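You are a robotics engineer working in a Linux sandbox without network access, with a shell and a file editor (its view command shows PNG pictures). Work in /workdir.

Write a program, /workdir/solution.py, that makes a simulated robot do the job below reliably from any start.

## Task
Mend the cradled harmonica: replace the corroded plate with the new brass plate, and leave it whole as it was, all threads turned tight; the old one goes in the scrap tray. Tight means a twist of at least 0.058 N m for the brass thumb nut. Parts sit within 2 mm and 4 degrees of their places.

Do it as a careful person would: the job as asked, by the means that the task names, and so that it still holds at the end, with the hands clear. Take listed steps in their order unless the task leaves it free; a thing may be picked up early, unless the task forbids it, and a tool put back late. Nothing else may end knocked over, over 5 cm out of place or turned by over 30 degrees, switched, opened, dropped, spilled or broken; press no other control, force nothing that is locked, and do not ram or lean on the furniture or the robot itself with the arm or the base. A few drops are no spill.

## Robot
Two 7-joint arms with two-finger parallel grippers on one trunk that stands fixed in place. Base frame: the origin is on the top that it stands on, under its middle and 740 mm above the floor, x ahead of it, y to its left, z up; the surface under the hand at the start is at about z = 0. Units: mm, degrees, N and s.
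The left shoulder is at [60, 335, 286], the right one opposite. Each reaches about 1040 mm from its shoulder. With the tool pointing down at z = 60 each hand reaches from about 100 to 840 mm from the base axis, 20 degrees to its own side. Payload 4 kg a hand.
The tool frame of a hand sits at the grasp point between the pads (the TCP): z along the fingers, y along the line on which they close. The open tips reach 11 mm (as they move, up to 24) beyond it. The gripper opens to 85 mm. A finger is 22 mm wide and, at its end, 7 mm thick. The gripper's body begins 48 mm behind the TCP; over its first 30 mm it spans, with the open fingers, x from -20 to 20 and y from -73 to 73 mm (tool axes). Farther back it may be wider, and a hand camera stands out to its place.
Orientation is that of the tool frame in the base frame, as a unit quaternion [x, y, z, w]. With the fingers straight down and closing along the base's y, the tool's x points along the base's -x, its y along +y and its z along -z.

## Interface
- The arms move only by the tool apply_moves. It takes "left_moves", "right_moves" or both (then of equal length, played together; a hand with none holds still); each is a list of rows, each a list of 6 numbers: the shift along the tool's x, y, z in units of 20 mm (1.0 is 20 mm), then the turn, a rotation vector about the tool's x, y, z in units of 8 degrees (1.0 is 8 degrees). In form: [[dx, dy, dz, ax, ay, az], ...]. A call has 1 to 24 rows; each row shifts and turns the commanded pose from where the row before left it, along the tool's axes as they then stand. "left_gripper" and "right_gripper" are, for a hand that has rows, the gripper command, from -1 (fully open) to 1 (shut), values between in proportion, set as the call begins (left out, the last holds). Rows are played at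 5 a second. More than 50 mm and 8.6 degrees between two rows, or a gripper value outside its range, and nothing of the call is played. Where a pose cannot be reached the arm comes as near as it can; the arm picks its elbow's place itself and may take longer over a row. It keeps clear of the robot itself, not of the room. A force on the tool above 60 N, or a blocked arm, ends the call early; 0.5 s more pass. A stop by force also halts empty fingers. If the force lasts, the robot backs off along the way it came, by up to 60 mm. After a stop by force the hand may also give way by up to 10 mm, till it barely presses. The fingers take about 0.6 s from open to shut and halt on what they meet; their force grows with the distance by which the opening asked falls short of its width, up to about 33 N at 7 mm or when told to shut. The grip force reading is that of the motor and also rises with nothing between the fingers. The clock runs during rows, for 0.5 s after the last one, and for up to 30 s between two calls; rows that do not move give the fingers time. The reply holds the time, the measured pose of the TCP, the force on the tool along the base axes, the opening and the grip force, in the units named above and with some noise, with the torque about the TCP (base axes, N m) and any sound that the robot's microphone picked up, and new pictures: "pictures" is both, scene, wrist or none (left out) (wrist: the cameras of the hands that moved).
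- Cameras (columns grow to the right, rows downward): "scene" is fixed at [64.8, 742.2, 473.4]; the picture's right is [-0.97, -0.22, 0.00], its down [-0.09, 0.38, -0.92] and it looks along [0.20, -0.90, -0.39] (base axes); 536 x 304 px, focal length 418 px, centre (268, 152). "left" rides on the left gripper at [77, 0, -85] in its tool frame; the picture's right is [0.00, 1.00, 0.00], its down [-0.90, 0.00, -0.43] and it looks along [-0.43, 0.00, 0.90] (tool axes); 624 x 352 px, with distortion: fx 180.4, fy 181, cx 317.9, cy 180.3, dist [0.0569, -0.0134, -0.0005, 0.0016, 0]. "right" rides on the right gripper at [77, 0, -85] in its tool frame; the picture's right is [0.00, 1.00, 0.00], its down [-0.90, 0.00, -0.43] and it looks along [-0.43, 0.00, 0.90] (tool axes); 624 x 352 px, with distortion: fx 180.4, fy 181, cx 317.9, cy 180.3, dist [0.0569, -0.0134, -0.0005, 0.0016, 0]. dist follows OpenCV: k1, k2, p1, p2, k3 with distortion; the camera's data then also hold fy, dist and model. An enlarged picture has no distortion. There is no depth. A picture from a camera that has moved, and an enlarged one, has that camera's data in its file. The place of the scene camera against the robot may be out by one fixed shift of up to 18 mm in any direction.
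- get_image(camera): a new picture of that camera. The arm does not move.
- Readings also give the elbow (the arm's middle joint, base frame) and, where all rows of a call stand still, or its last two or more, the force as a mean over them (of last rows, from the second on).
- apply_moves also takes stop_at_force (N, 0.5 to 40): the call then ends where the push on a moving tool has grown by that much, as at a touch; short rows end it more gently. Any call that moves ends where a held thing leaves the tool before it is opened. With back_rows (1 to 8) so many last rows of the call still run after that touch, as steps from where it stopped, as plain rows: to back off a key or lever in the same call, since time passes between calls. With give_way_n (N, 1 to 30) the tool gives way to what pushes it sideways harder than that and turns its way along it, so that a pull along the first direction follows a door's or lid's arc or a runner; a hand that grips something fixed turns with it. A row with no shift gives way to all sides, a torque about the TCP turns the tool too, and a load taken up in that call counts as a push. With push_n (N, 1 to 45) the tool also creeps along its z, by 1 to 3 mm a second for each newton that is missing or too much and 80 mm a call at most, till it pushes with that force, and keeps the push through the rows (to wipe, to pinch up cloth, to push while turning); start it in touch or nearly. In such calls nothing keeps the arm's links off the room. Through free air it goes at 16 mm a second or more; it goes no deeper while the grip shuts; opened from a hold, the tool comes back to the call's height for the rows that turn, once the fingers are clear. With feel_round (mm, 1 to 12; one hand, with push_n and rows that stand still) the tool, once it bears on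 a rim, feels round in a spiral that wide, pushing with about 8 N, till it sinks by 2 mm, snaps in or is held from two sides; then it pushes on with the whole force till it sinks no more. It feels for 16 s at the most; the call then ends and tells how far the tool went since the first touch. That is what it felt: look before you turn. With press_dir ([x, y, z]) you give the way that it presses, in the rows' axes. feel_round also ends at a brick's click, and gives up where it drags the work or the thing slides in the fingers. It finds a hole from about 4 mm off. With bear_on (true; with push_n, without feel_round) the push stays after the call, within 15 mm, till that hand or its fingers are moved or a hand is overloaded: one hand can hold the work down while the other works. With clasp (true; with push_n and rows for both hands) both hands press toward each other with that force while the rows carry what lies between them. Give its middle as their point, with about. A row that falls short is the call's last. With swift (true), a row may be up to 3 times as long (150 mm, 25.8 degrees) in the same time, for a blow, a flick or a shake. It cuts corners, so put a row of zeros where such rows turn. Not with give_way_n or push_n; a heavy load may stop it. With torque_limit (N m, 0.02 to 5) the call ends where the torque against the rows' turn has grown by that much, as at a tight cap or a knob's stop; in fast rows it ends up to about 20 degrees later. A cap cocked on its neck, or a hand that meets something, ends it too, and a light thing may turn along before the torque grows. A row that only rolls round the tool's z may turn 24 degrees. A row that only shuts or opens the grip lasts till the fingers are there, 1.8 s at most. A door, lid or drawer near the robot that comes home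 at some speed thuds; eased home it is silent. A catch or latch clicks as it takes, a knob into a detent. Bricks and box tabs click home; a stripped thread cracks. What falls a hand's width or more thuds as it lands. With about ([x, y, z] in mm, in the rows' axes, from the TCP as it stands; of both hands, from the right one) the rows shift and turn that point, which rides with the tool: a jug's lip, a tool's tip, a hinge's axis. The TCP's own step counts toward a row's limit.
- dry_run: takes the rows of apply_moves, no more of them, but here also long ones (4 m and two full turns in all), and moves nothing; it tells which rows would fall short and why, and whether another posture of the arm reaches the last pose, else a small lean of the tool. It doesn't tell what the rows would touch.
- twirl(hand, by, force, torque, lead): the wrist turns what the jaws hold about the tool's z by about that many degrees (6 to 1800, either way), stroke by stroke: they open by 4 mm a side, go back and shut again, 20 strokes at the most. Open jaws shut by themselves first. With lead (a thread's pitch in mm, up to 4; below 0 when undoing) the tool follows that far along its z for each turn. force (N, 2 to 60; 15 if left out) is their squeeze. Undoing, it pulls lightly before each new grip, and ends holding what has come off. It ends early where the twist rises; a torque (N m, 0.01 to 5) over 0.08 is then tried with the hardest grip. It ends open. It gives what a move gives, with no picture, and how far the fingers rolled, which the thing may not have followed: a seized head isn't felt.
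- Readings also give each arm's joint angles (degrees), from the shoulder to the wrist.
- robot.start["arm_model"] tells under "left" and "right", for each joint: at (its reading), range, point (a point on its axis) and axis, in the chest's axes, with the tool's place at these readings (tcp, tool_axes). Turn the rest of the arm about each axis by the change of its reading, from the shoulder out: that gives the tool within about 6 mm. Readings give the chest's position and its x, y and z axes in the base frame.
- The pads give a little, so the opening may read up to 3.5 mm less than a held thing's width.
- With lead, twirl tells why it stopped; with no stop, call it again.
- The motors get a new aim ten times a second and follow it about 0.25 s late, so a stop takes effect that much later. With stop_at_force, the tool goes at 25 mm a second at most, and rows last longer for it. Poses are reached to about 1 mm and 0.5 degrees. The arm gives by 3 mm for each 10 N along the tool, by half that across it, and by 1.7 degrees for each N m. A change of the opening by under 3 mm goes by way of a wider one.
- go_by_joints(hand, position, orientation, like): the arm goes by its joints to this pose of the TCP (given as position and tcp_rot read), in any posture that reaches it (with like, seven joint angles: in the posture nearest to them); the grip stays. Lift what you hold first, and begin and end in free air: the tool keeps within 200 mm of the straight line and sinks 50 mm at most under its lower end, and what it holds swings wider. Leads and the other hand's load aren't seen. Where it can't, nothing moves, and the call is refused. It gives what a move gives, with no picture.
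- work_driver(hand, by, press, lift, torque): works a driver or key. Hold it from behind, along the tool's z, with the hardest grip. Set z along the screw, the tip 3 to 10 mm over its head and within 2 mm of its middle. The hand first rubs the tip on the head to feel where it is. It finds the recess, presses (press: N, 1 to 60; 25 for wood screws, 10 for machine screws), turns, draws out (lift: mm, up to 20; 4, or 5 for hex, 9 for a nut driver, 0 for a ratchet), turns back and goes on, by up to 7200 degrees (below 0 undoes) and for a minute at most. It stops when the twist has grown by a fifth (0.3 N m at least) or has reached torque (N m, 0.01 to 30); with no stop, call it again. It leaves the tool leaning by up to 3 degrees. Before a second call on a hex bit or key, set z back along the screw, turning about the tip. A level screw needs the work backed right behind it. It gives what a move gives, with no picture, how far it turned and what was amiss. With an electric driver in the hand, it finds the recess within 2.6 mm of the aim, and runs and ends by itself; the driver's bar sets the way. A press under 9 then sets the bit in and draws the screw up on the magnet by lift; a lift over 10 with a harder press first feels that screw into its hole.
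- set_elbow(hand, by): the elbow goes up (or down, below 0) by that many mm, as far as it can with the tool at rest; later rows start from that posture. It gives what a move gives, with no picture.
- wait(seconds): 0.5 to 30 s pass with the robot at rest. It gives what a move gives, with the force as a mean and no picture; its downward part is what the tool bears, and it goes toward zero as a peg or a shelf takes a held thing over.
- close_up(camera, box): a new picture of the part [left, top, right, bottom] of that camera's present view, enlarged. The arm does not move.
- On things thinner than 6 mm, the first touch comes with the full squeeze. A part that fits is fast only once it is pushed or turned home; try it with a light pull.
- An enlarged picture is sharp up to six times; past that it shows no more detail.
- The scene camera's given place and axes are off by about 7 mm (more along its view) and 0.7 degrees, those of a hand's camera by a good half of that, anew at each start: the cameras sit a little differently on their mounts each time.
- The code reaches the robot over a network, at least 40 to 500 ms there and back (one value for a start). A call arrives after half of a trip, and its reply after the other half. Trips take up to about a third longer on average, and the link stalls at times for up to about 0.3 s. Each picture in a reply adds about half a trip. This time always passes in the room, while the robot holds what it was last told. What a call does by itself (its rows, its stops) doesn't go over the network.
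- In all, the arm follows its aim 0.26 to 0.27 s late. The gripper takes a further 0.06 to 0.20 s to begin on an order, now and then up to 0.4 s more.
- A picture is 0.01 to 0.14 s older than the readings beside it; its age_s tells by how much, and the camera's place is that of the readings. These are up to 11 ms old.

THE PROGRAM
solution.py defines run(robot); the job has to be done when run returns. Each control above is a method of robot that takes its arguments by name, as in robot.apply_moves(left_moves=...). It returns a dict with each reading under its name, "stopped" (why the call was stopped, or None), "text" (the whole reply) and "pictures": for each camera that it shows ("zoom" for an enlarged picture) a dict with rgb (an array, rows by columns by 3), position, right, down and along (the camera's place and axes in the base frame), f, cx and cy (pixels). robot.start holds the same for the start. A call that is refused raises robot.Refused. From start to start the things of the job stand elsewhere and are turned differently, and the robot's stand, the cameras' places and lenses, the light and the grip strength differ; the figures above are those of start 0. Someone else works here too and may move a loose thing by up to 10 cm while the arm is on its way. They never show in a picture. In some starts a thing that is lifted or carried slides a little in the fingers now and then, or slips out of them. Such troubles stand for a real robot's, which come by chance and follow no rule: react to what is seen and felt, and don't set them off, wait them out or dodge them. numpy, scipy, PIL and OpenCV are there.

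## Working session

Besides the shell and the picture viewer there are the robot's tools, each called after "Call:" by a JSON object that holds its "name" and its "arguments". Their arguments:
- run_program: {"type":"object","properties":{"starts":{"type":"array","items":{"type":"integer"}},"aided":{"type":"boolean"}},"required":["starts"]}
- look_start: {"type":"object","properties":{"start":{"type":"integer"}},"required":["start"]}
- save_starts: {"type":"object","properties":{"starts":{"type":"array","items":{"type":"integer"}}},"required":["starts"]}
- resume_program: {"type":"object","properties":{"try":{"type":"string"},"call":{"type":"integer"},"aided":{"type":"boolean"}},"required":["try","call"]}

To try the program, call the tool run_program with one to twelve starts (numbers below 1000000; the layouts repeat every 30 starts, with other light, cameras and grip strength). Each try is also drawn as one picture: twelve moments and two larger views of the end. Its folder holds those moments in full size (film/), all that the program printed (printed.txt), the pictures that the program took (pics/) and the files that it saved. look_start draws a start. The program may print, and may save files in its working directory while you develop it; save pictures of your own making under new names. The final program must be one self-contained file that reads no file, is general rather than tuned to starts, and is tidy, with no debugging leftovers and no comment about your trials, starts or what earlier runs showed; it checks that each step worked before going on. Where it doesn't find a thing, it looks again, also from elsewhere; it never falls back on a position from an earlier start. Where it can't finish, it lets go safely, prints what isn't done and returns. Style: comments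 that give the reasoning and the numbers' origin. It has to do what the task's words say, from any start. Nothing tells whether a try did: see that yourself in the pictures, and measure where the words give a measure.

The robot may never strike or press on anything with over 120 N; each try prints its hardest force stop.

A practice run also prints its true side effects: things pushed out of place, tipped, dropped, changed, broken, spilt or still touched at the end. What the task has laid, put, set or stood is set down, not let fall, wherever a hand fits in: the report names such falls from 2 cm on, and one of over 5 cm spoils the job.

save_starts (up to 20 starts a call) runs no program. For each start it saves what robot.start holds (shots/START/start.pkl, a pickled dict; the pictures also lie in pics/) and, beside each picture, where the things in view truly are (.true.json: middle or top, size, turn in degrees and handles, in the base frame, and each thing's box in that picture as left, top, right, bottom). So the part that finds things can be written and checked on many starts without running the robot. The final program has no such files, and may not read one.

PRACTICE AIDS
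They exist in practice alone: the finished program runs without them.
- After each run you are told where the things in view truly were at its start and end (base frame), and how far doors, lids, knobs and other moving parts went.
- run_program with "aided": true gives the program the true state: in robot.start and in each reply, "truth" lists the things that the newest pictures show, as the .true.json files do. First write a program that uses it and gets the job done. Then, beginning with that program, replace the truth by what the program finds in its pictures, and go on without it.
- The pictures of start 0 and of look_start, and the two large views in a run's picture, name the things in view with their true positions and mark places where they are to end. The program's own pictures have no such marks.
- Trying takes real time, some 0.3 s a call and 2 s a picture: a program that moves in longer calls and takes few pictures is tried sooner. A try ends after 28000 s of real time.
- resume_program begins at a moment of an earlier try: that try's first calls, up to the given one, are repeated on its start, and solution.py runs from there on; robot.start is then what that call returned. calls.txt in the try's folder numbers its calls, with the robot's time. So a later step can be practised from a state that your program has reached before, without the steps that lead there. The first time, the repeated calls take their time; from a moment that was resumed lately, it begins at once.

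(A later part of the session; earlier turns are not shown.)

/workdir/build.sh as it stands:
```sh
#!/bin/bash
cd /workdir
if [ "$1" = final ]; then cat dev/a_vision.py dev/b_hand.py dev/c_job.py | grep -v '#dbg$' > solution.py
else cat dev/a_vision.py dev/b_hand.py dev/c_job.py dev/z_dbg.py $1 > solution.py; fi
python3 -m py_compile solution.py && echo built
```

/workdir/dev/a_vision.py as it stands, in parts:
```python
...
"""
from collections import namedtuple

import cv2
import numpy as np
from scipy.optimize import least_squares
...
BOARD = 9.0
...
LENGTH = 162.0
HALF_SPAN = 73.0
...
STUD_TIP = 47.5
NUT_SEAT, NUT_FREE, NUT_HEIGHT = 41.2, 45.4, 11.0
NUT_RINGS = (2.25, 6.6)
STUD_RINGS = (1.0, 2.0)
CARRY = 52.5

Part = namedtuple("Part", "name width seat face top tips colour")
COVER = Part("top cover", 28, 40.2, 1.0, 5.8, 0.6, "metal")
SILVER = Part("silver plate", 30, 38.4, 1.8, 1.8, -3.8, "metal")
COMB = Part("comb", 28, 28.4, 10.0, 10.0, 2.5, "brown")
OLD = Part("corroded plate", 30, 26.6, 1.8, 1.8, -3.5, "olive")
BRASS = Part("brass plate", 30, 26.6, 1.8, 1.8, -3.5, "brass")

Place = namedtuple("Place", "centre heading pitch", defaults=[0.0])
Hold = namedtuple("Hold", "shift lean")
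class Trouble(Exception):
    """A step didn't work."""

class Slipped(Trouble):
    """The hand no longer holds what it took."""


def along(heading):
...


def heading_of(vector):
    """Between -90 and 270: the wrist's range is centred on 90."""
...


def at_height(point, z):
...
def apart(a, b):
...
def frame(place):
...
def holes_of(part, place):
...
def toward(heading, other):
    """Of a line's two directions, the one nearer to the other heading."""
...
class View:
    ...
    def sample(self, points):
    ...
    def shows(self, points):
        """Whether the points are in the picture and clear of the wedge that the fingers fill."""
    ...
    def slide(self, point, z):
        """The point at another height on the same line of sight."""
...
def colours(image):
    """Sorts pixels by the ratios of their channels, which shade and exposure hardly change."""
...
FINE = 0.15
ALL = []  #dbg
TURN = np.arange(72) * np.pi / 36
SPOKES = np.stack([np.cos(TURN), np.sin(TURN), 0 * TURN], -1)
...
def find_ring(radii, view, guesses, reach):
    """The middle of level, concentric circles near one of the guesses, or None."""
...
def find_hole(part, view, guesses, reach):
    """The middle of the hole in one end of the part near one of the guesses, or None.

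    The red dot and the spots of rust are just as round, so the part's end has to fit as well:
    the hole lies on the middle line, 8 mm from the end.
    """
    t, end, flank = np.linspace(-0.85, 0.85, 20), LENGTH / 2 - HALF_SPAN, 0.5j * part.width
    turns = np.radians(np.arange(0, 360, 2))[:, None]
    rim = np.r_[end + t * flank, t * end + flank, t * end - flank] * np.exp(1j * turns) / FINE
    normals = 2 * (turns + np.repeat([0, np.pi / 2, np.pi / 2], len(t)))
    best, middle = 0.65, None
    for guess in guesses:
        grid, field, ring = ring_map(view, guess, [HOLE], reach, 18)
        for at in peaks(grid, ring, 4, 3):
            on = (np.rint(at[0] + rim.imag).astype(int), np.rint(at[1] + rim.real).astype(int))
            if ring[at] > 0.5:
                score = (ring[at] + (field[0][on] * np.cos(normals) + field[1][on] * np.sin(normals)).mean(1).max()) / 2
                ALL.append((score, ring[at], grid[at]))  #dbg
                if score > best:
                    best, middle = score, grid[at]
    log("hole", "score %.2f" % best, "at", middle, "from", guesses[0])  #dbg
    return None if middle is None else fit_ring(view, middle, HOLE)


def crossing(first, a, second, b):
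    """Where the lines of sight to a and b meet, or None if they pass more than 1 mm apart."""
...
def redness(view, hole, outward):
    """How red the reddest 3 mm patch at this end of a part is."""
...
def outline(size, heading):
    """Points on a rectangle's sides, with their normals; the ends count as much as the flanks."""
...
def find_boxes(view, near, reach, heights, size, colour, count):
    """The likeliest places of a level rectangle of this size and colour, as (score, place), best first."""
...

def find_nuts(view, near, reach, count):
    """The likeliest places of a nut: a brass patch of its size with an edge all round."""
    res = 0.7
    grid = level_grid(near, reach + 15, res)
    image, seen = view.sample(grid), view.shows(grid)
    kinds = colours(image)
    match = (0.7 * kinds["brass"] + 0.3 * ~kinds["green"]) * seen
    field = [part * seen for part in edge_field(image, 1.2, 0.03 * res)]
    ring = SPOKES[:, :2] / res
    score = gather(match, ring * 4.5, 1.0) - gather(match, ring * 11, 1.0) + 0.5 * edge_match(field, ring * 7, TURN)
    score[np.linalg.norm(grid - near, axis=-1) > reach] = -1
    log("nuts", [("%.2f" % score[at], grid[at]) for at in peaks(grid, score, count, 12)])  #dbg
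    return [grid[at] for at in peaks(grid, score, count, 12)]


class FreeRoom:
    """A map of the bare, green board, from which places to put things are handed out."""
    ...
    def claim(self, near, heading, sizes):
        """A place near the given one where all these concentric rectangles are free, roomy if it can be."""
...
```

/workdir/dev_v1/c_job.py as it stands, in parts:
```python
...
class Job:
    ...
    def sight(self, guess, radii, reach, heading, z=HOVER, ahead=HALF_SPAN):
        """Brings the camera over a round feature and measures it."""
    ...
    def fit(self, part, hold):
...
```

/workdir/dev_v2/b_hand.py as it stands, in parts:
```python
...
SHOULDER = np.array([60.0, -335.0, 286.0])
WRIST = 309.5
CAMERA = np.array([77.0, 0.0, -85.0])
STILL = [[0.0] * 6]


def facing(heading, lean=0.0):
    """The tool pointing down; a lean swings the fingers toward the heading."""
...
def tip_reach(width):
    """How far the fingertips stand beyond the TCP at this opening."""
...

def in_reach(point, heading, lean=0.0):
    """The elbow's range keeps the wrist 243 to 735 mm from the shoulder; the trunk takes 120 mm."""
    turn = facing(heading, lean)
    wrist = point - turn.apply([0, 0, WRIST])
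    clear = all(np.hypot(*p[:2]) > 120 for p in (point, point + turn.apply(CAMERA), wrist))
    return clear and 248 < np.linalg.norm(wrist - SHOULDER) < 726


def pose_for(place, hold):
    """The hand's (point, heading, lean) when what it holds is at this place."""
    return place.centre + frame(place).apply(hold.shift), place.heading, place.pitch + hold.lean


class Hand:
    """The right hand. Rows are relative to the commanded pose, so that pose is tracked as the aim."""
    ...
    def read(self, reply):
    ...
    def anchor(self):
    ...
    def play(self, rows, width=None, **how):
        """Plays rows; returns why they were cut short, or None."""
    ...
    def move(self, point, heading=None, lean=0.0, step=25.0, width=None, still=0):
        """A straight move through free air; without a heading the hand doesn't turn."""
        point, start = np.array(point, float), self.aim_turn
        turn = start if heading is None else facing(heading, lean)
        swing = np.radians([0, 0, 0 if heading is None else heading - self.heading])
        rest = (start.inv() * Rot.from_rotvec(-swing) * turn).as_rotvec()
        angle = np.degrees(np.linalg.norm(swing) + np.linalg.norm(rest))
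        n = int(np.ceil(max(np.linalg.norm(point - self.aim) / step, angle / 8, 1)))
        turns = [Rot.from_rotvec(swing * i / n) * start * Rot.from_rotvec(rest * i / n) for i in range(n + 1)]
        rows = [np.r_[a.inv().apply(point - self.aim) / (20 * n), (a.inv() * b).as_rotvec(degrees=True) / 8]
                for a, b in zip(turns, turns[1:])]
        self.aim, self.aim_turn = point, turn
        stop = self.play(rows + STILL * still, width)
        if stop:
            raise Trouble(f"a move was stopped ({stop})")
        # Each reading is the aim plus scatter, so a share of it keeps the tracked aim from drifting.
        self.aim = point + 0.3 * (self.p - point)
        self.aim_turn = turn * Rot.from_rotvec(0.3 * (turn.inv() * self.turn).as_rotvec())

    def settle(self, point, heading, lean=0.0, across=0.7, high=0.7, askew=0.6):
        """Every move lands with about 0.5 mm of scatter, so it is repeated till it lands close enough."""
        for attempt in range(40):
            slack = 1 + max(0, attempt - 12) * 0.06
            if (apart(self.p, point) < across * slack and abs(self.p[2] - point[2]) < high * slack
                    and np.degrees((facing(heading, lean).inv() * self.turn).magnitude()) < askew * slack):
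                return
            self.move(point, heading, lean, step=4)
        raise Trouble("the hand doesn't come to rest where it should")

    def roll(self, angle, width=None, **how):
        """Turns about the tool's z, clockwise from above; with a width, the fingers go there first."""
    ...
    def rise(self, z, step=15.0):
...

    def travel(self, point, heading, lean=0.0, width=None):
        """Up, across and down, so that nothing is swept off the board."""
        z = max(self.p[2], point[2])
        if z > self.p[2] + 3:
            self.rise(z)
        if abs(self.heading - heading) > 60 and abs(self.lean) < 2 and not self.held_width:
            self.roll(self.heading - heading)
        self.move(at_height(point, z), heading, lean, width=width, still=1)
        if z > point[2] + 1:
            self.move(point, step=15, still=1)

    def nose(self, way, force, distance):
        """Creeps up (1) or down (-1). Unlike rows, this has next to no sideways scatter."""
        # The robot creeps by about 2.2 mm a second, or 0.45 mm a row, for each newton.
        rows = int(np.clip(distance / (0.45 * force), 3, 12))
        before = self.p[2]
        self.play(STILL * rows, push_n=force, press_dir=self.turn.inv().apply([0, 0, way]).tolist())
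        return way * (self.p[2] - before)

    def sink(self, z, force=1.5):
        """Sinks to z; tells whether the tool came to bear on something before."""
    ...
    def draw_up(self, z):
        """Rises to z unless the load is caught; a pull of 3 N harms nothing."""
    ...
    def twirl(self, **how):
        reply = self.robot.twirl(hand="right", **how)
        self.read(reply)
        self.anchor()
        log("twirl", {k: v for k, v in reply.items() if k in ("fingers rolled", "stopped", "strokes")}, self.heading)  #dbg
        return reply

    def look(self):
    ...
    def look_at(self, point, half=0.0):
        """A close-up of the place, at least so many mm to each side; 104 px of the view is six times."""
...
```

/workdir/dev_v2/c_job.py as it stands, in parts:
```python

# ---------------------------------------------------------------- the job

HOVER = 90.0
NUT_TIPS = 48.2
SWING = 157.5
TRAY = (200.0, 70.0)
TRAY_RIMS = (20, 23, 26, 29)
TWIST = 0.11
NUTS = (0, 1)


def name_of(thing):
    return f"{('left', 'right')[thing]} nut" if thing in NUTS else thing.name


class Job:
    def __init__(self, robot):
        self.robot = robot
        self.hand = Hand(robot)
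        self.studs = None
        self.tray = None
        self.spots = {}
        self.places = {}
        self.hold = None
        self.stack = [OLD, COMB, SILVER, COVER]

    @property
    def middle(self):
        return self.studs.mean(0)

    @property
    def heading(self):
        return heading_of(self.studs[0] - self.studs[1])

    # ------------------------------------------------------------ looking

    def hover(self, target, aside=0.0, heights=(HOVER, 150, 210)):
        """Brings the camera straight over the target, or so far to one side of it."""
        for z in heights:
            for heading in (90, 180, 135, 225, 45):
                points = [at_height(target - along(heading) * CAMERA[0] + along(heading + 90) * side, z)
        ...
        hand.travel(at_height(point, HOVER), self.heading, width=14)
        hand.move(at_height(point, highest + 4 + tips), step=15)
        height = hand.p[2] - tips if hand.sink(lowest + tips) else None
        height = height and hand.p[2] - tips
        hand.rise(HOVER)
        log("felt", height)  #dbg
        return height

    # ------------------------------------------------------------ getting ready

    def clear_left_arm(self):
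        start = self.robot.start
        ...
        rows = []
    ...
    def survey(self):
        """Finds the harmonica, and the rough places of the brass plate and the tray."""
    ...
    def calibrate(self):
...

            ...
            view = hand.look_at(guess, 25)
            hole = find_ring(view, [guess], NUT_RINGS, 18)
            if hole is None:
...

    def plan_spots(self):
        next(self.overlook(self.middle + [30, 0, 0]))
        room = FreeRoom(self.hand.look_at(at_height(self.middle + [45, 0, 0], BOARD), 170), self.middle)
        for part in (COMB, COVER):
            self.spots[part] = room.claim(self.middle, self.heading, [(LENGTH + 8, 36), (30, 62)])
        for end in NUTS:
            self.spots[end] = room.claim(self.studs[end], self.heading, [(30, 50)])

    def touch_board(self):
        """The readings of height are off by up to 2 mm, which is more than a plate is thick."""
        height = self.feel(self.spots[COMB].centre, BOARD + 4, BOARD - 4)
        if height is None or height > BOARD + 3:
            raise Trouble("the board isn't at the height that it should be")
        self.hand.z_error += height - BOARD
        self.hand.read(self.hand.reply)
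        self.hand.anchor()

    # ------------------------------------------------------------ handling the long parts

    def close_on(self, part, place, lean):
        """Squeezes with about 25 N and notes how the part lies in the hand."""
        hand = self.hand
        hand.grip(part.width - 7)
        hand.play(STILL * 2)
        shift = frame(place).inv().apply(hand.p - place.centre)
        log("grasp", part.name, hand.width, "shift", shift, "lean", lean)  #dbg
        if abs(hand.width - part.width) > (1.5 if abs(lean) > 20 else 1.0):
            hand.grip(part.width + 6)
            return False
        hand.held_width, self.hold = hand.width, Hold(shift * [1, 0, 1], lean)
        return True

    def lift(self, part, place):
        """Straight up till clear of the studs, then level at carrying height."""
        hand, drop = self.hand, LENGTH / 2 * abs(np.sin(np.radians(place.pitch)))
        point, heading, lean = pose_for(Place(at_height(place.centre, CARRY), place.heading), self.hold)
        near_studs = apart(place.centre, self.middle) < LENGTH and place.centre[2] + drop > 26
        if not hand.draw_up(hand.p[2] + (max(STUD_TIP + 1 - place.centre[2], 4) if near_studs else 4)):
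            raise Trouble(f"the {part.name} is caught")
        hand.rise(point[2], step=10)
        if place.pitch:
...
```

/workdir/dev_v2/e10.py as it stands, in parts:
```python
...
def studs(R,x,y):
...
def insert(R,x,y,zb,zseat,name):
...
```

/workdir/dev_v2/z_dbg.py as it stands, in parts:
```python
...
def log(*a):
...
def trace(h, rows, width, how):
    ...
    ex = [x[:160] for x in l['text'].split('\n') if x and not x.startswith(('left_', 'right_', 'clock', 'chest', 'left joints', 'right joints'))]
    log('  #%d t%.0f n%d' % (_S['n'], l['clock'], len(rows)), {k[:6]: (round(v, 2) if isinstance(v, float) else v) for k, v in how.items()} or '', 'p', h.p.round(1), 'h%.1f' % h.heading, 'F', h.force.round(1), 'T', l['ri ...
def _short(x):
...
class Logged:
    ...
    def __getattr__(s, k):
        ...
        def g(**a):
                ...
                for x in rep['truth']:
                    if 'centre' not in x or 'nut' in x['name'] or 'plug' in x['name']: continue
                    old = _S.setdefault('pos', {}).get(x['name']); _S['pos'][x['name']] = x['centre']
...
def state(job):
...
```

```bash
cd /workdir && python3 - <<'E'
s=open('dev/a_vision.py').read()
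s=s.replace('''                ALL.append((score, ring[at], grid[at]))  #dbg\n''','').replace('ALL = []  #dbg\n','')
s=s.replace('best, middle = 0.65, None','best, middle = 0.72, None')
s=s.replace('''from collections import namedtuple
''','''from collections import namedtuple
from functools import partial
from itertools import islice, product
''')
s=s.replace('''BRASS = Part("brass plate", 30, 26.6, 1.8, 1.8, -3.5, "brass")
''','''BRASS = Part("brass plate", 30, 26.6, 1.8, 1.8, -3.5, "brass")
NUTS = [Part(f"{side} nut", 13.2, NUT_SEAT, NUT_HEIGHT, NUT_HEIGHT, 2.8, "brass") for side in ("left", "right")]
''')
s=s.replace('''def find_nuts(''','''def tray_is_at(view, tray):
    """Whether it is red 6 mm inside, and not red 6 mm outside, each side of the tray that is in sight."""
    for margin in (-12, 12):
        edge, _ = outline(np.add(TRAY, margin), tray.heading)
        points = (tray.centre + np.c_[edge, np.zeros(len(edge))]).reshape(4, -1, 3)
        seen = view.shows(points)
        wrong = (colours(view.sample(points))["red"] != (margin < 0)) & seen
        log("tray sides", margin, wrong.sum(1), seen.sum(1))  #dbg
        if (wrong.sum(1) > 0.3 * seen.sum(1) + 2).any():
            return False
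    return True


def find_nuts(''')
s=s.replace('CARRY = 52.5\n','TRAY = (200.0, 70.0)\nCARRY = 52.5\n')
open('dev/a_vision.py','w').write(s)

s=open('dev/b_hand.py').read()
s=s.replace('''STILL = [[0.0] * 6]
''','''STILL = [[0.0] * 6]
HOVER = 90.0
''')
old=s[s.index('def in_reach('):s.index('def pose_for(')]
s=s.replace(old,'''def in_reach(point, heading, lean=0.0):
    """The elbow's range keeps the wrist 243 to 735 mm from the shoulder; the trunk takes 120 mm.

    The upper arm (421 mm) stands straight up when the wrist is a forearm (314 mm) from the point
    above the shoulder. There joints 1 and 3 wind up against each other, so the wrist keeps away.
    """
    turn = facing(heading, lean)
    wrist = point - turn.apply([0, 0, WRIST]) - SHOULDER
    clear = all(np.hypot(*p[:2]) > 120 for p in (point, point + turn.apply(CAMERA), wrist + SHOULDER))
    return clear and 248 < np.linalg.norm(wrist) < 726 and np.linalg.norm(wrist - [0, 0, 421]) > 345


''')
s=s.replace('''        self.aim, self.aim_turn = point, turn
        stop = self.play(rows + STILL * still, width)
''','''        among_things = point[2] < min(HOVER - 1, self.aim[2] + 3)
        self.aim, self.aim_turn = point, turn
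        stop = self.play(rows + STILL * still, width, **({"stop_at_force": 4} if among_things else {}))
''')
old=s[s.index('    def travel('):s.index('    def nose(')]
s=s.replace(old,'''    def travel(self, point, heading, lean=0.0, width=None):
        """Up, across and down, so that nothing is swept off the board."""
        z = max(min(self.p[2], HOVER), point[2])
        if min(z, HOVER) > self.p[2] + 3:
            self.rise(min(z, HOVER))
        if abs(self.heading - heading) > 60 and abs(self.lean) < 2 and not self.held_width:
            self.roll(self.heading - heading)
        self.move(at_height(point, z), heading, lean, width=width, still=1)
        if z > point[2] + 1:
            self.move(point, step=15, still=1)

''')
s=s.replace('''log("twirl", {k: v for k, v in reply.items() if k in ("fingers rolled", "stopped", "strokes")}, self.heading)''','''log("twirl", {k: v for k, v in reply.items() if not k.startswith(("left", "right", "chest", "text", "truth", "pictures"))}, self.heading)''')
open('dev/b_hand.py','w').write(s)

s=open('dev/z_dbg.py').read()
s=s.replace("'g', l['right_grasp_force'], ex or '')","'g', l['right_grasp_force'], 'J', [int(v) for v in l['right_joint angles']], ex or '')")
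s=s.replace("if 'centre' not in x or 'nut' in x['name'] or 'plug' in x['name']: continue","if 'yaw' not in x or not any(n in x['name'] for n in ('plate', 'comb', 'cover', 'board', 'scrap tray')): continue")
s=s.replace("{k[:6]: (round(v, 2) if isinstance(v, float) else v) for k, v in how.items()}","{k[:6]: (round(v, 2) if isinstance(v, float) else v) for k, v in how.items() if k != 'press_dir'}")
open('dev/z_dbg.py','w').write(s)

s=open('dev/c_job.py').read()
calib=s[s.index('    # ------------------------------------------------------------ getting ready'):s.index('    def plan_spots(')]
calib=calib.replace('find_ring(view, [guess], NUT_RINGS, 18)','find_ring(NUT_RINGS, view, [guess], 18)')
head='''

# ---------------------------------------------------------------- the job

NUT_TIPS = 48.2
SWING = 157.5
TRAY_RIMS = (20, 23, 26, 29)
TWIST = 0.11
STOOLS = {SILVER: COVER, OLD: COMB, BRASS: COMB}


class Job:
    def __init__(self, robot):
        self.robot = robot
        self.hand = Hand(robot)
        self.studs = None
        self.tray = None
        self.spots = {}
        self.places = {}
        self.hold = None

    @property
    def middle(self):
        return self.studs.mean(0)

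    @property
    def heading(self):
        return heading_of(self.studs[0] - self.studs[1])

    # ------------------------------------------------------------ looking

    def hover(self, target, earlier=None):
        """Brings the camera as straight over the target as it goes, but 65 mm or more from an earlier view."""
        hand, options = self.hand, []
        for heading, ahead, aside in product((90, 135, 180), (-20, 0, 35, 70), range(-140, 141, 35)):
            eye = target + along(heading) * ahead + along(heading + 90) * aside
            point = at_height(eye - along(heading) * CAMERA[0], HOVER)
            if earlier is None or apart(eye, earlier.eye) > 65:
                cost = np.hypot(1.2 * ahead, aside) + abs(heading - hand.heading) / 9 + apart(point, self.middle) / 20
                options.append((cost, point, heading))
        for _, point, heading in sorted(options, key=lambda option: option[0]):
            if in_reach(point, heading):
                return hand.travel(point, heading)
        raise Trouble("the hand can't get to where it has to look")

    def overlook(self, near):
        """Yields at one high viewpoint after another round the place."""
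        for heading, shift in ((180, (0, 0)), (90, (0, 0)), (180, (-50, -130)), (180, (-50, 130))):
            point = at_height(near - along(heading) * 35, 235) + [*shift, 0]
            while not in_reach(point, heading):
                point += 0.1 * (np.array([280, 30, 235]) - point)
            self.hand.travel(point, heading)
            yield

    def pinpoint(self, find, guess):
        """A hole's place in space, from two viewpoints, or None; also the first picture."""
        self.hover(guess)
        first = self.hand.look_at(guess, 28)
        a = find(first, [guess] + [first.slide(guess, z) for z in range(4, 60, 9)], 15)
        if a is None:
            return None, first
        self.hover(a, first)
        second = self.hand.look_at(a, 28)
        b = find(second, [first.slide(a, z) for z in a[2] + np.arange(-16, 17, 4)], 2.5)
        return None if b is None else crossing(first, a, second, b), first

    def measure(self, part, guess):
        """The place of the part, from its two holes and its red dot, or None if it isn't near the guess."""
        holes, dots, shift = [], [], 0
        for near, outward in zip(holes_of(part, guess)[::-1], (guess.heading + 180, guess.heading)):
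            hole, view = self.pinpoint(partial(find_hole, part), near + shift)
            if hole is None:
                return None
            holes.insert(0, hole)
            dots.insert(0, redness(view, hole, outward))
            shift = along(outward) * (along(outward) @ (hole - near))
        if dots[1] > dots[0] + 0.25:
            holes.reverse()
        axis = holes[0] - holes[1]
        span = np.linalg.norm(axis)
        place = Place(np.mean(holes, 0) - [0, 0, part.face], heading_of(axis), np.degrees(np.arcsin(axis[2] / span)))
        log("measure", part.name, place.centre, place.heading, place.pitch, "span", span, "dots", np.array(dots))  #dbg
        # All parts have the same holes, so those of the harmonica and of the other parts are ruled out.
        faces = [there.centre + [0, 0, other.face] for other, there in self.places.items() if other != part]
        taken = any(apart(face, place.centre) < 4 and abs(face[2] - place.centre[2] - part.face) < 1 for face in faces)
        seated = apart(place.centre, self.middle) < 2 and place.centre[2] < part.seat + 2
        return None if abs(span - 2 * HALF_SPAN) > 1.5 or taken or seated else place

    def measure_nut(self, nut, guess):
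        top, _ = self.pinpoint(partial(find_ring, NUT_RINGS), guess.centre + [0, 0, nut.top])
        log("nut top", top)  #dbg
        if top is None or apart(top, self.other_nut(nut)) < 6:
            return None
        return guess._replace(centre=top - [0, 0, nut.top])

    def other_nut(self, nut):
        end = 1 - NUTS.index(nut)
        return self.places[NUTS[end]].centre if NUTS[end] in self.places else self.studs[end]

    def guesses(self, part):
        """Yields where the part may be: first where it was left, then what looks like it from high up."""
        last = self.places[part]
        yield last
        for _ in self.overlook(last.centre):
            if part in NUTS:
                near = at_height(last.centre, BOARD + part.top)
                found = find_nuts(self.hand.look_at(near, 140), near, 140, 4)
                found = [last._replace(centre=top - [0, 0, part.top]) for top in found
                         if apart(top, self.other_nut(part)) > 10]
            else:
                fits = find_boxes(self.hand.look(), last.centre, 170, (12, 28, 44), (LENGTH, part.width), part.colour, 6)
                known = [self.middle] + [there.centre for other, there in self.places.items() if other != part]
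                fits.sort(key=lambda fit: 0.4 * (min(apart(fit[1].centre, k) for k in known) < 8) - fit[0])
                found = [Place(box.centre, toward(box.heading, last.heading)) for _, box in fits]
            yield from found[:3]

    def locate(self, part):
        """Finds the part; tells whether it lies level and as high as it was left."""
        last = self.places[part]
        for guess in self.guesses(part):
            place = (self.measure_nut if part in NUTS else self.measure)(part, guess)
            if place:
                # The height that it was left at is known better than two pictures can tell it.
                level = abs(place.centre[2] - last.centre[2]) < 2 and abs(place.pitch) < 1.2
                self.places[part] = Place(at_height(place.centre, last.centre[2]), place.heading) if level else place
                return level
        raise Trouble(f"the {part.name} isn't to be seen")

    def locate_tray(self):
        """Finds the tray; returns the picture."""
        for _ in self.overlook(self.tray.centre):
            view = self.hand.look()
            (score, tray), = find_boxes(view, self.tray.centre, 250, TRAY_RIMS, TRAY, "red", 1)
            if score > 0.6:
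                self.tray = tray
                return view
        raise Trouble("the scrap tray isn't to be seen")

    def sight_stud(self, end, radii, top, reach=6.0, z=HOVER):
        """Measures a stud, or the nut on it. From 94 mm back the camera sees past the end of a held part."""
        guess, heading = at_height(self.studs[end], top), self.heading
        self.hand.travel(at_height(guess - along(heading) * 94, z), heading)
        view = self.hand.look_at(guess, 25)
        middle = find_ring(radii, view, [guess], reach)
        if middle is None:
            raise Trouble("the harmonica isn't where it was")
        self.studs[end] = at_height(middle, STUD_TIP)
        return view

    def measure_studs(self, z=HOVER):
        for end in (1, 0):
            self.sight_stud(end, STUD_RINGS, STUD_TIP, z=z)
        log("studs", self.studs.ravel(), apart(*self.studs))  #dbg
        if abs(apart(*self.studs) - 2 * HALF_SPAN) > 1.5:
            raise Trouble("the studs aren't to be made out")

    def feel(self, point, highest, lowest):
        """The height of what lies under the nearly shut fingertips, or None if it is lower than that."""
        hand, tips = self.hand, tip_reach(10)
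        hand.travel(at_height(point, HOVER), self.heading, width=10)
        hand.move(at_height(point, highest + 4 + tips), step=15)
        touched = hand.sink(lowest + tips)
        height = hand.p[2] - tips
        hand.rise(HOVER)
        log("felt", touched, height)  #dbg
        return height if touched else None

'''
tail='''    def plan_spots(self):
        """Picks bare places on the board for what is still on the harmonica, the long parts first."""
        next(self.overlook(self.middle + [30, 0, 0]))
        room = FreeRoom(self.hand.look_at(at_height(self.middle + [45, 0, 0], BOARD), 170), self.middle)
        for part, near in zip((COMB, COVER, *NUTS), (self.middle, self.middle, *self.studs)):
            if part not in self.places:
                sizes = [(30, 50)] if part in NUTS else [(LENGTH + 8, 36), (30, 62)]
                self.spots[part] = room.claim(near, self.heading, sizes)

    def touch_board(self):
        """The readings of height are off by up to 2 mm, which is more than a plate is thick."""
        self.plan_spots()
        height = self.feel(self.spots[COMB].centre, BOARD + 4, BOARD - 4)
        if height is None or height > BOARD + 3:
            raise Trouble("the board isn't at the height that it should be")
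        self.hand.z_error += height - BOARD
        self.hand.read(self.hand.reply)
        self.hand.anchor()

    # ------------------------------------------------------------ taking up and putting down

    def close_on(self, part, place, lean):
        """Squeezes with about 25 N and notes how the part lies in the hand."""
        hand = self.hand
        hand.grip(part.width - (5 if part in NUTS else 7))
        hand.play(STILL * 2)
        shift = frame(place).inv().apply(hand.p - place.centre)
        log("grasp", part.name, hand.width, "shift", shift, "lean", lean)  #dbg
        if abs(hand.width - part.width) > (1.5 if abs(lean) > 20 else 1.0):
            raise Trouble(f"the fingers missed the {part.name}")
        hand.held_width, self.hold = hand.width, Hold(shift * [1, 0, 1], lean)
        self.places[part] = place

    def lift(self, part):
        """Straight up till clear of the studs, then level at carrying height."""
        hand, place = self.hand, self.places[part]
        point, heading, lean = pose_for(Place(at_height(place.centre, CARRY), place.heading), self.hold)
        on_studs = apart(place.centre, self.middle) < LENGTH and place.centre[2] > 24
        if not hand.draw_up(hand.p[2] + max(on_studs * (STUD_TIP + 1 - place.centre[2]), 4)):
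            raise Trouble(f"the {part.name} is caught")
        hand.rise(point[2], step=10)
        if place.pitch:
            hand.move(at_height(point, hand.p[2]), heading, lean)
        state(self)  #dbg

    def lift_off(self, part):
        """Takes the topmost part off the studs."""
        self.measure_studs()
        place = Place(at_height(self.middle, part.seat), self.heading)
        point = place.centre + [0, 0, part.tips + tip_reach(part.width)]
        self.hand.travel(point + [0, 0, 10], place.heading, width=part.width + 6)
        self.hand.settle(point, place.heading, high=0.5)
        self.close_on(part, place, 0.0)
        self.lift(part)

    def grips(self, part, goal):
        """Yields (place, hold) for the grips within reach, the plainest first."""
        place, tips = self.places[part], tip_reach(part.width)
        if part in NUTS:
            choices = [(place._replace(heading=heading), 0) for heading in (90, 180, 135, 45, 70)]
        else:
            choices = [(place, offset) for offset in (0, 35, -35, 60, -60, 80, -80)]
        upright, steep = [0, -6, 6, -12, 12, 20], [35, -30, 25, -25]
        kinds = [upright] if part not in STOOLS else [steep] if place.centre[2] < BOARD + 2.5 else [upright, steep]
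        for (place, offset), leans in product(choices, kinds):
            for lean in leans:
                sin, cos = np.sin(np.radians(lean)), np.cos(np.radians(lean))
                corner = np.clip(0.3 * lean, -8, 8) * (part not in NUTS)
                hold = Hold(np.array([offset - tips * sin + corner * cos, 0, tips * cos + 11 * abs(sin)]), lean)
                if all(in_reach(*pose_for(at._replace(centre=at_height(at.centre, z)), hold))
                       for at in (place, goal) for z in (at.centre[2], CARRY)):
                    yield place, hold, offset == 0 == lean
                    break

    def pick_up(self, part):
        """Takes a loose part wherever the fingers get down beside it; tells whether the grip is a plain one."""
        hand, blocked = self.hand, 0
        for _ in range(9):
            before = self.places[part].centre
            level = self.locate(part)
            blocked *= apart(before, self.places[part].centre) < 5
            grip = next(islice(self.grips(part, self.parking(part)), blocked, None), None)
            if grip is None:
                break
            place, hold, plain = grip
            stool = self.places.get(STOOLS.get(part))
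            if stool and not (plain and level) and apart(stool.centre, place.centre) > 12:
                self.locate(STOOLS[part])
            down, heading, lean = pose_for(place, hold)
            hand.travel(at_height(down, max(HOVER, down[2] + 30)), heading, lean, part.width + 6)
            above = down + [0, 0, part.top + 4]
            if not hand.lower(above):
                hand.settle(above, heading, lean, across=0.7, high=2.5)
                hand.sink(down[2] + part.tips - 3.3 * abs(np.sin(np.radians(hold.lean))))
            overlap = down[2] + part.top - hand.p[2]
            log("overlap", hold.shift[0], lean, overlap)  #dbg
            if overlap > (1.1 if abs(hold.lean) > 20 else 0.6 * (part.top - part.tips)):
                self.close_on(part, place, hold.lean)
                self.lift(part)
                return plain and level
            hand.rise(HOVER)
            blocked += 1
        raise Trouble(f"the fingers don't get down beside the {part.name}")

    def set_down(self, part, place, clearance=8.0, force=2.5):
        """Carries what is held there, sinks till it rests and lets go."""
        hand = self.hand
        point, heading, lean = pose_for(place, self.hold)
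        hand.travel(at_height(point, max(hand.p[2], point[2] + clearance)), heading, lean)
        if not hand.lower(point + [0, 0, clearance]):
            hand.sink(point[2] - 16, force)
        high = hand.p[2] - point[2]
        log("set down", part.name, high)  #dbg
        self.places[part] = place._replace(centre=place.centre + [0, 0, high * (abs(high) > 2)])
        hand.grip(hand.width + 4.5)
        self.hold = None
        hand.move(hand.p + [0, 0, 10], step=5)

    def parking(self, part):
        """Where a part waits. A plate goes on a thicker part, so that the fingertips get below it."""
        if part not in STOOLS:
            return self.spots[part]
        under = self.places[STOOLS[part]]
        return under._replace(centre=under.centre + [0, 0, STOOLS[part].top])

    def park(self, part):
        if part in self.places:
            self.pick_up(part)
        else:
            if part not in STOOLS:
                self.plan_spots()
            self.lift_off(part)
        self.set_down(part, self.parking(part))

    def take(self, part):
        """Gets the part into the upright hand, by its middle; after any other grip it takes it anew."""
        for _ in range(3):
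            if self.pick_up(part):
                return
            self.set_down(part, self.parking(part))
        raise Trouble(f"the {part.name} can't be got straight into the hand")

    # ------------------------------------------------------------ the plates, the comb and the cover

    def in_tray(self):
        """The plate's place on the tray's floor, tilted if the hand gets there in no other way."""
        for pitch in (0, -4, 4, -8, 8, -12, 12, -16, 16, -22, 22):
            place = Place(self.tray.centre - [0, 0, 16], toward(self.tray.heading, self.hand.heading), pitch)
            if all(in_reach(*pose_for(place._replace(centre=place.centre + [0, 0, up]), self.hold)) for up in (0, 55)):
                return place
        raise Trouble("the scrap tray is out of reach")

    def lies_in_tray(self, part, view):
        """Whether the plate shows in the tray with its corners inside the rim (194 by 64 mm)."""
        (score, box), = find_boxes(view, self.tray.centre, 30, [self.tray.centre[2] - 14], (LENGTH, part.width), part.colour, 1)
        corners = box.centre + frame(box).apply([[x * LENGTH / 2, y * part.width / 2, 0] for x, y in product((-1, 1), (-1, 1))])
        inside = np.abs(frame(self.tray).inv().apply(corners - self.tray.centre))[:, :2]
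        log("in tray", score, inside.max(0))  #dbg
        return score > 0.5 and (inside < [97, 32]).all()

    def scrap(self, part):
        """Lays the old plate in the tray, unless it lies there."""
        hand, view = self.hand, self.locate_tray()
        if part not in self.places:
            self.lift_off(part)
        elif self.lies_in_tray(part, view):
            return
        else:
            self.take(part)
        goal = self.in_tray()
        dip = LENGTH / 2 * abs(np.sin(np.radians(goal.pitch)))
        hand.travel(*pose_for(goal._replace(centre=at_height(goal.centre, CARRY + dip)), self.hold))
        if not tray_is_at(hand.look(), self.tray):
            raise Trouble("the scrap tray isn't where it was")
        self.set_down(part, goal, 20 + dip, 5 if goal.pitch else 2.5)
        # Open fingers nearly fill the tray's width and could take it along.
        hand.grip(20)
        if not self.lies_in_tray(part, self.locate_tray()):
            raise Trouble(f"the {part.name} isn't in the tray")

    def holes_in_hand(self, part):
        """The held part's holes in the tool's axes. Their distance shows whether it has tilted."""
        hand = self.hand
        guesses = [hand.p + hand.turn.apply([x, 0, self.hold.shift[2] - part.face]) for x in (HALF_SPAN, -HALF_SPAN)]
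        holes = [find_hole(part, hand.look_at(guess), [guess], 8) for guess in guesses]
        if holes[0] is None or holes[1] is None or abs(apart(*holes) - 2 * HALF_SPAN) > 2.8:
            raise Trouble(f"the {part.name} has slid in the fingers")
        log("in hand", hand.turn.inv().apply(np.array(holes) - hand.p).ravel(), "span", apart(*holes))  #dbg
        return hand.turn.inv().apply(np.array(holes) - hand.p)

    def install(self, part):
        """Lowers a part over the studs."""
        hand = self.hand
        if part not in self.places:
            return
        self.measure_studs()
        self.take(part)
        depth = self.hold.shift[2]
        for attempt in range(4):
            before = self.studs[0].copy()
            self.sight_stud(0, STUD_RINGS, STUD_TIP, z=CARRY + depth)
            if attempt or apart(before, self.studs[0]) > 0.7:
                self.measure_studs(CARRY + depth)
            near, far = self.holes_in_hand(part)
            heading = self.heading + np.degrees(np.arctan2(near[1] - far[1], 2 * HALF_SPAN))
            inside = near - (near - far) / np.linalg.norm(near - far) * HALF_SPAN
            point = at_height(self.middle - facing(heading).apply(inside), STUD_TIP + 3.5 + depth)
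            hand.move(at_height(point, hand.p[2]), heading, step=8)
            hand.settle(point, heading, across=0.4, high=1.2, askew=0.3)
            hand.sink(part.seat + depth - 3)
            log("fit", part.name, hand.p[2] - depth - part.seat, (hand.p - point)[:2])  #dbg
            if hand.p[2] - depth < part.seat + 1.3:
                hand.grip(part.width + 8)
                self.hold = None
                del self.places[part]
                state(self)  #dbg
                return
            hand.draw_up(CARRY + depth)
        raise Trouble(f"the {part.name} doesn't go over the studs")

    # ------------------------------------------------------------ the nuts

    def regrip(self, nut, heading, squeeze=9):
        """Lets go, rolls back to the heading and takes hold again round the stud's axis."""
        hand = self.hand
        hand.held_width = None
        if abs(hand.heading - heading) > 5:
            hand.roll(hand.heading - heading, 21)
        hand.settle(at_height(self.studs[NUTS.index(nut)], NUT_TIPS + tip_reach(14)), heading, askew=1.5)
        hand.grip(squeeze)
        if not 11.5 < hand.width < 15.5:
            raise Trouble(f"the fingers missed the {nut.name}")

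    def reach_for(self, nut, heading):
        """Brings the open fingers over a nut that sits on its stud."""
        end = NUTS.index(nut)
        self.sight_stud(end, NUT_RINGS, nut.seat + nut.top + 2)
        self.hand.travel(at_height(self.studs[end], HOVER), heading, width=22)

    def unscrew(self, nut):
        hand = self.hand
        if nut in self.places:
            return self.park(nut)
        self.plan_spots()
        self.reach_for(nut, 90 - SWING)
        for stroke in range(12):
            self.regrip(nut, 90 - SWING, 9 if stroke else 0)
            hand.roll(-2 * SWING)
            if stroke < 6:
                continue
            # A light pull tells: a nut that is still on its thread pulls back with over 1 N.
            hand.held_width, rest = hand.width, hand.p[2]
            self.hold = Hold(np.array([0, 0, rest - NUT_FREE]), 0.0)
            hand.draw_up(rest + 2.5)
            hand.play(STILL * 5)
            if hand.force[2] > -0.6 and hand.draw_up(rest + CARRY + 2 - NUT_FREE):
                return self.set_down(nut, self.parking(nut))
            hand.lower(at_height(hand.p, rest))
            self.hold = None
        raise Trouble(f"the {nut.name} doesn't come off")

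    def start_nut(self, nut):
        """Sets the held nut on its stud and gives it the first turn, pressing lightly."""
        hand, end, depth, heading = self.hand, NUTS.index(nut), self.hold.shift[2], 90 + SWING
        for _ in range(4):
            self.sight_stud(end, STUD_RINGS, STUD_TIP, z=CARRY + depth)
            guess = hand.p + hand.turn.apply([0, 0, depth - nut.top])
            hole = find_ring(NUT_RINGS[:1], hand.look_at(guess), [guess], 6)
            if hole is None or apart(hole, guess) > 2.5:
                raise Trouble(f"the {nut.name} has slid in the fingers")
            inside = hand.turn.inv().apply(hole - hand.p)
            point = at_height(self.studs[end] - facing(heading).apply(inside), STUD_TIP + 3 + depth)
            hand.travel(at_height(point, hand.p[2]), heading)
            hand.settle(point, heading, across=0.35, high=1.2)
            hand.sink(NUT_FREE + depth - 3)
            log("nut foot", hand.p[2] - depth, (hand.p - point)[:2], "inside", inside)  #dbg
            if abs(hand.p[2] - depth - NUT_FREE) < 1:
                hand.roll(2 * SWING, push_n=2)
                self.hold = None
                del self.places[nut]
                return
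            hand.draw_up(CARRY + depth)
        raise Trouble(f"the {nut.name} doesn't go onto its stud")

    def screw_on(self, nut):
        hand = self.hand
        if nut in self.places:
            self.take(nut)
            self.start_nut(nut)
        else:
            self.reach_for(nut, 90 + SWING)
        for _ in range(9):
            self.regrip(nut, 90 + SWING)
            if hand.roll(2 * SWING, torque_limit=0.06):
                break
        state(self)  #dbg
        self.regrip(nut, 180)
        for _ in range(4):
            reply = hand.twirl(by=360, force=60, torque=TWIST)
            state(self)  #dbg
            if "twist" in (reply["stopped"] or "") and abs(reply["fingers rolled"]) < 25:
                break
        else:
            raise Trouble(f"the {nut.name} doesn't get tight")
        hand.grip(24)
        top = self.feel(self.studs[NUTS.index(nut)], NUT_FREE + nut.top, nut.seat)
        if top is None or abs(top - nut.seat - nut.top) > 1.2:
            raise Trouble(f"the {nut.name} isn't down on the cover")

    # ------------------------------------------------------------ the whole

    def recover(self, part):
        """Gets the hand free after a setback and notes where the part is to be looked for."""
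        hand = self.hand
        if self.hold and hand.held_width:
            try:
                # What has tilted in the fingers hangs lower, so it is carried higher.
                if not hand.draw_up(CARRY + 10 + self.hold.shift[2]):
                    raise Trouble(f"the {part.name} is caught")
                self.set_down(part, self.parking(part))
            except Slipped:
                pass
        if hand.p[2] < HOVER - 5:
            hand.grip(hand.width + 6)
            hand.rise(HOVER)
        if self.hold:
            under = hand.p - frame(Place(hand.p, hand.heading)).apply(self.hold.shift)
            self.places[part], self.hold = Place(at_height(under, BOARD), heading_of(along(hand.heading))), None
            if self.fell_home(part):
                del self.places[part]

    def fell_home(self, part):
        """What slips out right over the studs may simply have slid back down them."""
        home = self.studs[NUTS.index(part)] if part in NUTS else self.middle
        if apart(self.places[part].centre, home) > 6:
            return False
        if part in NUTS:
            self.locate(part)
            return apart(self.places[part].centre, home) < 1.2 and self.places[part].centre[2] < STUD_TIP - 1
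        top = self.feel(home, STUD_TIP + part.top, part.seat - 2)
        return top is not None and abs(top - part.seat - part.top) < 0.9

    def persist(self, step, part):
        for _ in range(6):
            try:
                step(part)
                return self.hand.rise(HOVER)
            except Trouble as trouble:
                print(f"{part.name}: {trouble}")
                log("SETBACK", step.__name__, part.name, trouble)  #dbg
                state(self)  #dbg
                self.recover(part)
        raise Trouble(f"six tries with the {part.name} failed")

    def mend(self):
        self.clear_left_arm()
        self.survey()
        self.touch_board()
        for nut in NUTS[::-1]:
            self.persist(self.unscrew, nut)
        for part in (COVER, SILVER, COMB):
            self.persist(self.park, part)
        self.persist(self.scrap, OLD)
        for part in (BRASS, COMB, SILVER, COVER):
            self.persist(self.install, part)
        for nut in NUTS[::-1]:
            self.persist(self.screw_on, nut)
        if not self.lies_in_tray(OLD, self.locate_tray()):
            raise Trouble("the corroded plate is no longer in the tray")
        print("done")


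def run(robot):
    robot = Logged(robot)  #dbg
    Job(robot).mend()
'''
open('dev/c_job.py','w').write(head+calib+tail)

s=open('dev/b_hand.py').read()
s=s.replace('''    def settle(''','''    def lower(self, point):
        """Goes down to the point; tells whether it met something before."""
        try:
            self.move(point, step=12)
        except Stopped:
            return True
        return False

    def settle(''')
s=s.replace('raise Trouble(f"a move was stopped ({stop})")','raise Stopped(f"a move was stopped ({stop})")')
open('dev/b_hand.py','w').write(s)
s=open('dev/a_vision.py').read()
s=s.replace('''class Slipped(Trouble):''','''class Stopped(Trouble):
    """A move didn't get to its end."""


class Slipped(Trouble):''')
open('dev/a_vision.py','w').write(s)
E
./build.sh; python3 -m pyflakes solution.py 2>&1 | head
```

```text
built
python3.13: No module named pyflakes
```

```bash
cd /workdir && python3 - <<'E'
s=open('dev/c_job.py').read()
s=s.replace('''        hand, tips = self.hand, tip_reach(10)
        hand.travel(at_height(point, HOVER), self.heading, width=10)''','''        hand, tips = self.hand, tip_reach(4)
        hand.travel(at_height(point, HOVER), self.heading, width=4)''')
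s=s.replace('''        if not hand.lower(point + [0, 0, clearance]):
            hand.sink(point[2] - 16, force)
''','''        hand.lower(point + [0, 0, clearance])
        hand.sink(point[2] - place.centre[2] - 3, force)
''')
s=s.replace('hand.sink(down[2] + part.tips - 3.3 * abs(np.sin(np.radians(hold.lean))))','hand.sink(down[2] + part.tips)')
open('dev/c_job.py','w').write(s)
E
./build.sh; cat > lg.sh <<'E'
#!/bin/bash
# summary of a run's log
for d in "$@"; do echo "== $d"; grep -E "${P:-SETBACK|JUMP|measure|twirl|felt|^fit|overlap|set down|in tray|nut foot|tray sides|touch}" $d/log.txt | cut -c1-${W:-170}; done
E
chmod +x lg.sh
```

```text
built
```

Call:
{"name": "run_program", "arguments": {"starts": [12,2,5,14], "aided": true}}

```text
start 12: the program ran to its end; ended at 1094 s after 598 calls; force stops 0; side effects: none; picture: runs/027_start12/film.png
truly, at the start (base frame, mm): brass plate middle [262.0, -170.0, 18.0], turned -90.0 degrees; wooden comb middle [267.0, 45.0, 33.0], turned -90.0 degrees; silver plate middle [267.0, 45.0, 39.0], turned -90.0 degrees; top cover middle [267.0, 45.0, 43.0], turned -90.0 degrees; brass thumb nut middle [267.0, 118.0, 47.0], turned -90.0 degrees; brass thumb nut middle [267.0, -28.0, 47.0], turned -90.0 degrees; corroded plate middle [267.0, 45.0, 28.0], turned -90.0 degrees; harp scrap top [367.0, -165.0, 13.0], turned -90.0 degrees; harmonica leaflet middle [559.0, 10.0, 133.0], turned -84.0 degrees; repair board middle [312.0, 45.0, 13.0], turned -90.0 degrees; scrap tray middle [367.0, -165.0, 19.0], turned -90.0 degrees; lower cover middle [267.0, 45.0, 34.0], turned -90.0 degrees; trackball ball middle [287.0, -369.0, 31.0], turned 84.0 degrees; blue patch lead middle [412.0, -351.0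, 3.0]; blue plug middle [509.0, -328.0, 6.0], turned -90.0 degrees; small white dish middle [287.0, -369.0, 10.0], turned -96.0 degrees
truly, at the end (base frame, mm): brass plate middle [266.0, 47.0, 28.0], turned -90.0 degrees; wooden comb middle [266.0, 47.0, 33.0], turned -90.0 degrees; silver plate middle [267.0, 47.0, 39.0], turned -90.0 degrees; top cover middle [267.0, 47.0, 43.0], turned -90.0 degrees; brass thumb nut middle [266.0, 119.0, 47.0], turned -84.0 degrees; brass thumb nut middle [267.0, -27.0, 47.0], turned -112.0 degrees; corroded plate middle [361.0, -165.0, 14.0], turned -89.0 degrees; harp scrap top [364.0, -164.0, 13.0], turned -90.0 degrees; scrap tray middle [364.0, -164.0, 19.0], turned -90.0 degrees; harmonica leaflet middle [559.0, 10.0, 133.0], turned -84.0 degrees; blue patch lead middle [412.0, -351.0, 3.0]; blue plug middle [509.0, -328.0, 6.0], turned -90.0 degrees; trackball ball middle [287.0, -369.0, 31.0], turned 84.0 degrees; red t-shirt middle [397.0, 633.0, 48.0]; small white dish middle [287.0, -369.0, 10.0], turned -96.0 degrees; lower cover middle [266.0, 46.0, 34.0], turned -90.0 degrees
done

start 2: the program ran to its end; ended at 1100 s after 567 calls; force stops 0; side effects: none; picture: runs/027_start2/film.png
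truly, at the start (base frame, mm): brass plate middle [262.0, -170.0, 18.0], turned -90.0 degrees; wooden comb middle [267.0, 45.0, 33.0], turned -90.0 degrees; silver plate middle [267.0, 45.0, 39.0], turned -90.0 degrees; top cover middle [267.0, 45.0, 43.0], turned -90.0 degrees; brass thumb nut middle [267.0, 118.0, 47.0], turned -90.0 degrees; brass thumb nut middle [267.0, -28.0, 47.0], turned -90.0 degrees; corroded plate middle [267.0, 45.0, 28.0], turned -90.0 degrees; harp scrap top [166.0, -181.0, 4.0], turned -96.0 degrees; harmonica leaflet middle [556.0, 17.0, 133.0], turned -97.0 degrees; repair board middle [312.0, 45.0, 13.0], turned -90.0 degrees; blue patch lead middle [412.0, -351.0, 3.0]; blue plug middle [509.0, -328.0, 6.0], turned -90.0 degrees; trackball ball middle [276.0, -366.0, 31.0], turned 95.0 degrees; blue plug middle [509.0, -373.0, 6.0], turned -90.0 degrees; red plug middle [509.0, 419.0, 6.0], turned -90.0 degrees; small white dish middle [276.0, -366.0, 10.0], turned -85.0 degrees
truly, at the end (base frame, mm): brass plate middle [268.0, 47.0, 28.0], turned -90.0 degrees; wooden comb middle [268.0, 47.0, 33.0], turned -90.0 degrees; silver plate middle [268.0, 46.0, 39.0], turned -90.0 degrees; top cover middle [267.0, 47.0, 43.0], turned -90.0 degrees; brass thumb nut middle [268.0, 120.0, 47.0], turned -91.0 degrees; brass thumb nut middle [268.0, -26.0, 47.0], turned -82.0 degrees; corroded plate middle [170.0, -182.0, 5.0], turned -95.0 degrees; harp scrap top [168.0, -181.0, 4.0], turned -95.0 degrees; lower cover middle [268.0, 47.0, 34.0], turned -90.0 degrees; scrap tray middle [168.0, -181.0, 10.0], turned -95.0 degrees; repair board middle [312.0, 46.0, 13.0], turned -90.0 degrees; red t-shirt middle [397.0, 633.0,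 48.0]; white tub middle [375.0, 625.0, 43.0], turned -90.0 degrees; trackball ball middle [276.0, -366.0, 31.0], turned 95.0 degrees; harmonica leaflet middle [556.0, 17.0, 133.0], turned -97.0 degrees; small white dish middle [276.0, -366.0, 10.0], turned -85.0 degrees
done

start 5: the program ran to its end; ended at 1236 s after 609 calls; force stops 0; side effects: none; picture: runs/027_start5/film.png
truly, at the start (base frame, mm): brass plate middle [262.0, -220.0, 18.0], turned -90.0 degrees; wooden comb middle [267.0, -5.0, 33.0], turned -90.0 degrees; silver plate middle [267.0, -5.0, 39.0], turned -90.0 degrees; top cover middle [267.0, -5.0, 43.0], turned -90.0 degrees; brass thumb nut middle [267.0, 68.0, 47.0], turned -90.0 degrees; brass thumb nut middle [267.0, -78.0, 47.0], turned -90.0 degrees; corroded plate middle [267.0, -5.0, 28.0], turned -90.0 degrees; harp scrap top [367.0, -215.0, 13.0], turned -90.0 degrees; harmonica leaflet middle [548.0, -74.0, 133.0], turned -88.0 degrees; scrap tray middle [367.0, -215.0, 19.0], turned -90.0 degrees; blue plug middle [509.0, -378.0, 6.0], turned -90.0 degrees; blue patch lead middle [412.0, -401.0, 3.0]; repair board middle [312.0, -5.0, 13.0], turned -90.0 degrees; blue plug middle [509.0, -423.0, 6.0], turned -90.0 degrees; lower cover middle [267.0, -5.0, 34.0], turned -90.0 degrees; trackball ball middle [283.0, -398.0, 31.0], turned 93.0 degrees
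truly, at the end (base frame, mm): brass plate middle [269.0, -3.0, 28.0], turned -90.0 degrees; wooden comb middle [269.0, -3.0, 33.0], turned -90.0 degrees; silver plate middle [269.0, -4.0, 39.0], turned -90.0 degrees; top cover middle [268.0, -4.0, 43.0], turned -90.0 degrees; brass thumb nut middle [268.0, 69.0, 47.0], turned -92.0 degrees; brass thumb nut middle [268.0, -77.0, 47.0], turned -89.0 degrees; corroded plate middle [367.0, -218.0, 14.0], turned -90.0 degrees; harp scrap top [367.0, -214.0, 13.0], turned -90.0 degrees; scrap tray middle [367.0, -214.0, 19.0], turned -90.0 degrees; harmonica leaflet middle [548.0, -74.0, 133.0], turned -88.0 degrees; blue patch lead middle [412.0, -401.0, 3.0]; trackball ball middle [283.0, -398.0, 31.0], turned 93.0 degrees; blue plug middle [509.0, -378.0, 6.0], turned -90.0 degrees; red t-shirt middle [397.0, 583.0, 48.0]; small white dish middle [283.0, -398.0, 10.0], turned -87.0 degrees; white tub middle [375.0, 575.0, 43.0], turned -90.0 degrees
done

start 14: the program ran to its end; ended at 1023 s after 520 calls; force stops 0; side effects: none; picture: runs/027_start14/film.png
truly, at the start (base frame, mm): brass plate middle [212.0, -20.0, 18.0], turned -90.0 degrees; wooden comb middle [217.0, 195.0, 33.0], turned -90.0 degrees; silver plate middle [217.0, 195.0, 39.0], turned -90.0 degrees; top cover middle [217.0, 195.0, 43.0], turned -90.0 degrees; brass thumb nut middle [217.0, 268.0, 47.0], turned -90.0 degrees; brass thumb nut middle [217.0, 122.0, 47.0], turned -90.0 degrees; corroded plate middle [217.0, 195.0, 28.0], turned -90.0 degrees; harp scrap top [135.0, -2.0, 10.0], turned 81.0 degrees; harmonica leaflet middle [500.0, 192.0, 133.0], turned -92.0 degrees; red plug middle [459.0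, 568.0, 6.0], turned -90.0 degrees; red patch lead middle [362.0, 592.0, 3.0]; red plug middle [459.0, 614.0, 6.0], turned -90.0 degrees; blue plug middle [459.0, -178.0, 6.0], turned -90.0 degrees; blue patch lead middle [362.0, -201.0, 3.0]; lower cover middle [217.0, 195.0, 34.0], turned -90.0 degrees; trackball ball middle [238.0, -213.0, 31.0], turned 76.0 degrees
truly, at the end (base frame, mm): brass plate middle [217.0, 193.0, 28.0], turned -90.0 degrees; wooden comb middle [218.0, 193.0, 33.0], turned -90.0 degrees; silver plate middle [218.0, 193.0, 39.0], turned -90.0 degrees; top cover middle [217.0, 193.0, 43.0], turned -90.0 degrees; brass thumb nut middle [217.0, 266.0, 47.0], turned -90.0 degrees; brass thumb nut middle [218.0, 120.0, 47.0], turned -89.0 degrees; corroded plate middle [132.0, -3.0, 10.0], turned -98.0 degrees; harp scrap top [134.0, -3.0, 10.0], turned 82.0 degrees; scrap tray middle [133.0, -3.0, 16.0], turned 82.0 degrees; lower cover middle [218.0, 193.0, 34.0], turned -90.0 degrees; trackball ball middle [238.0, -213.0, 31.0], turned 76.0 degrees; repair board middle [262.0, 194.0, 13.0], turned -90.0 degrees; small white dish middle [238.0, -213.0, 10.0], turned -104.0 degrees; red patch lead middle [362.0, 592.0, 3.0]; blue patch lead middle [362.0, -201.0, 3.0]; red t-shirt middle [347.0, 783.0, 48.0]
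left nut: a move was stopped (out of reach)
done
```

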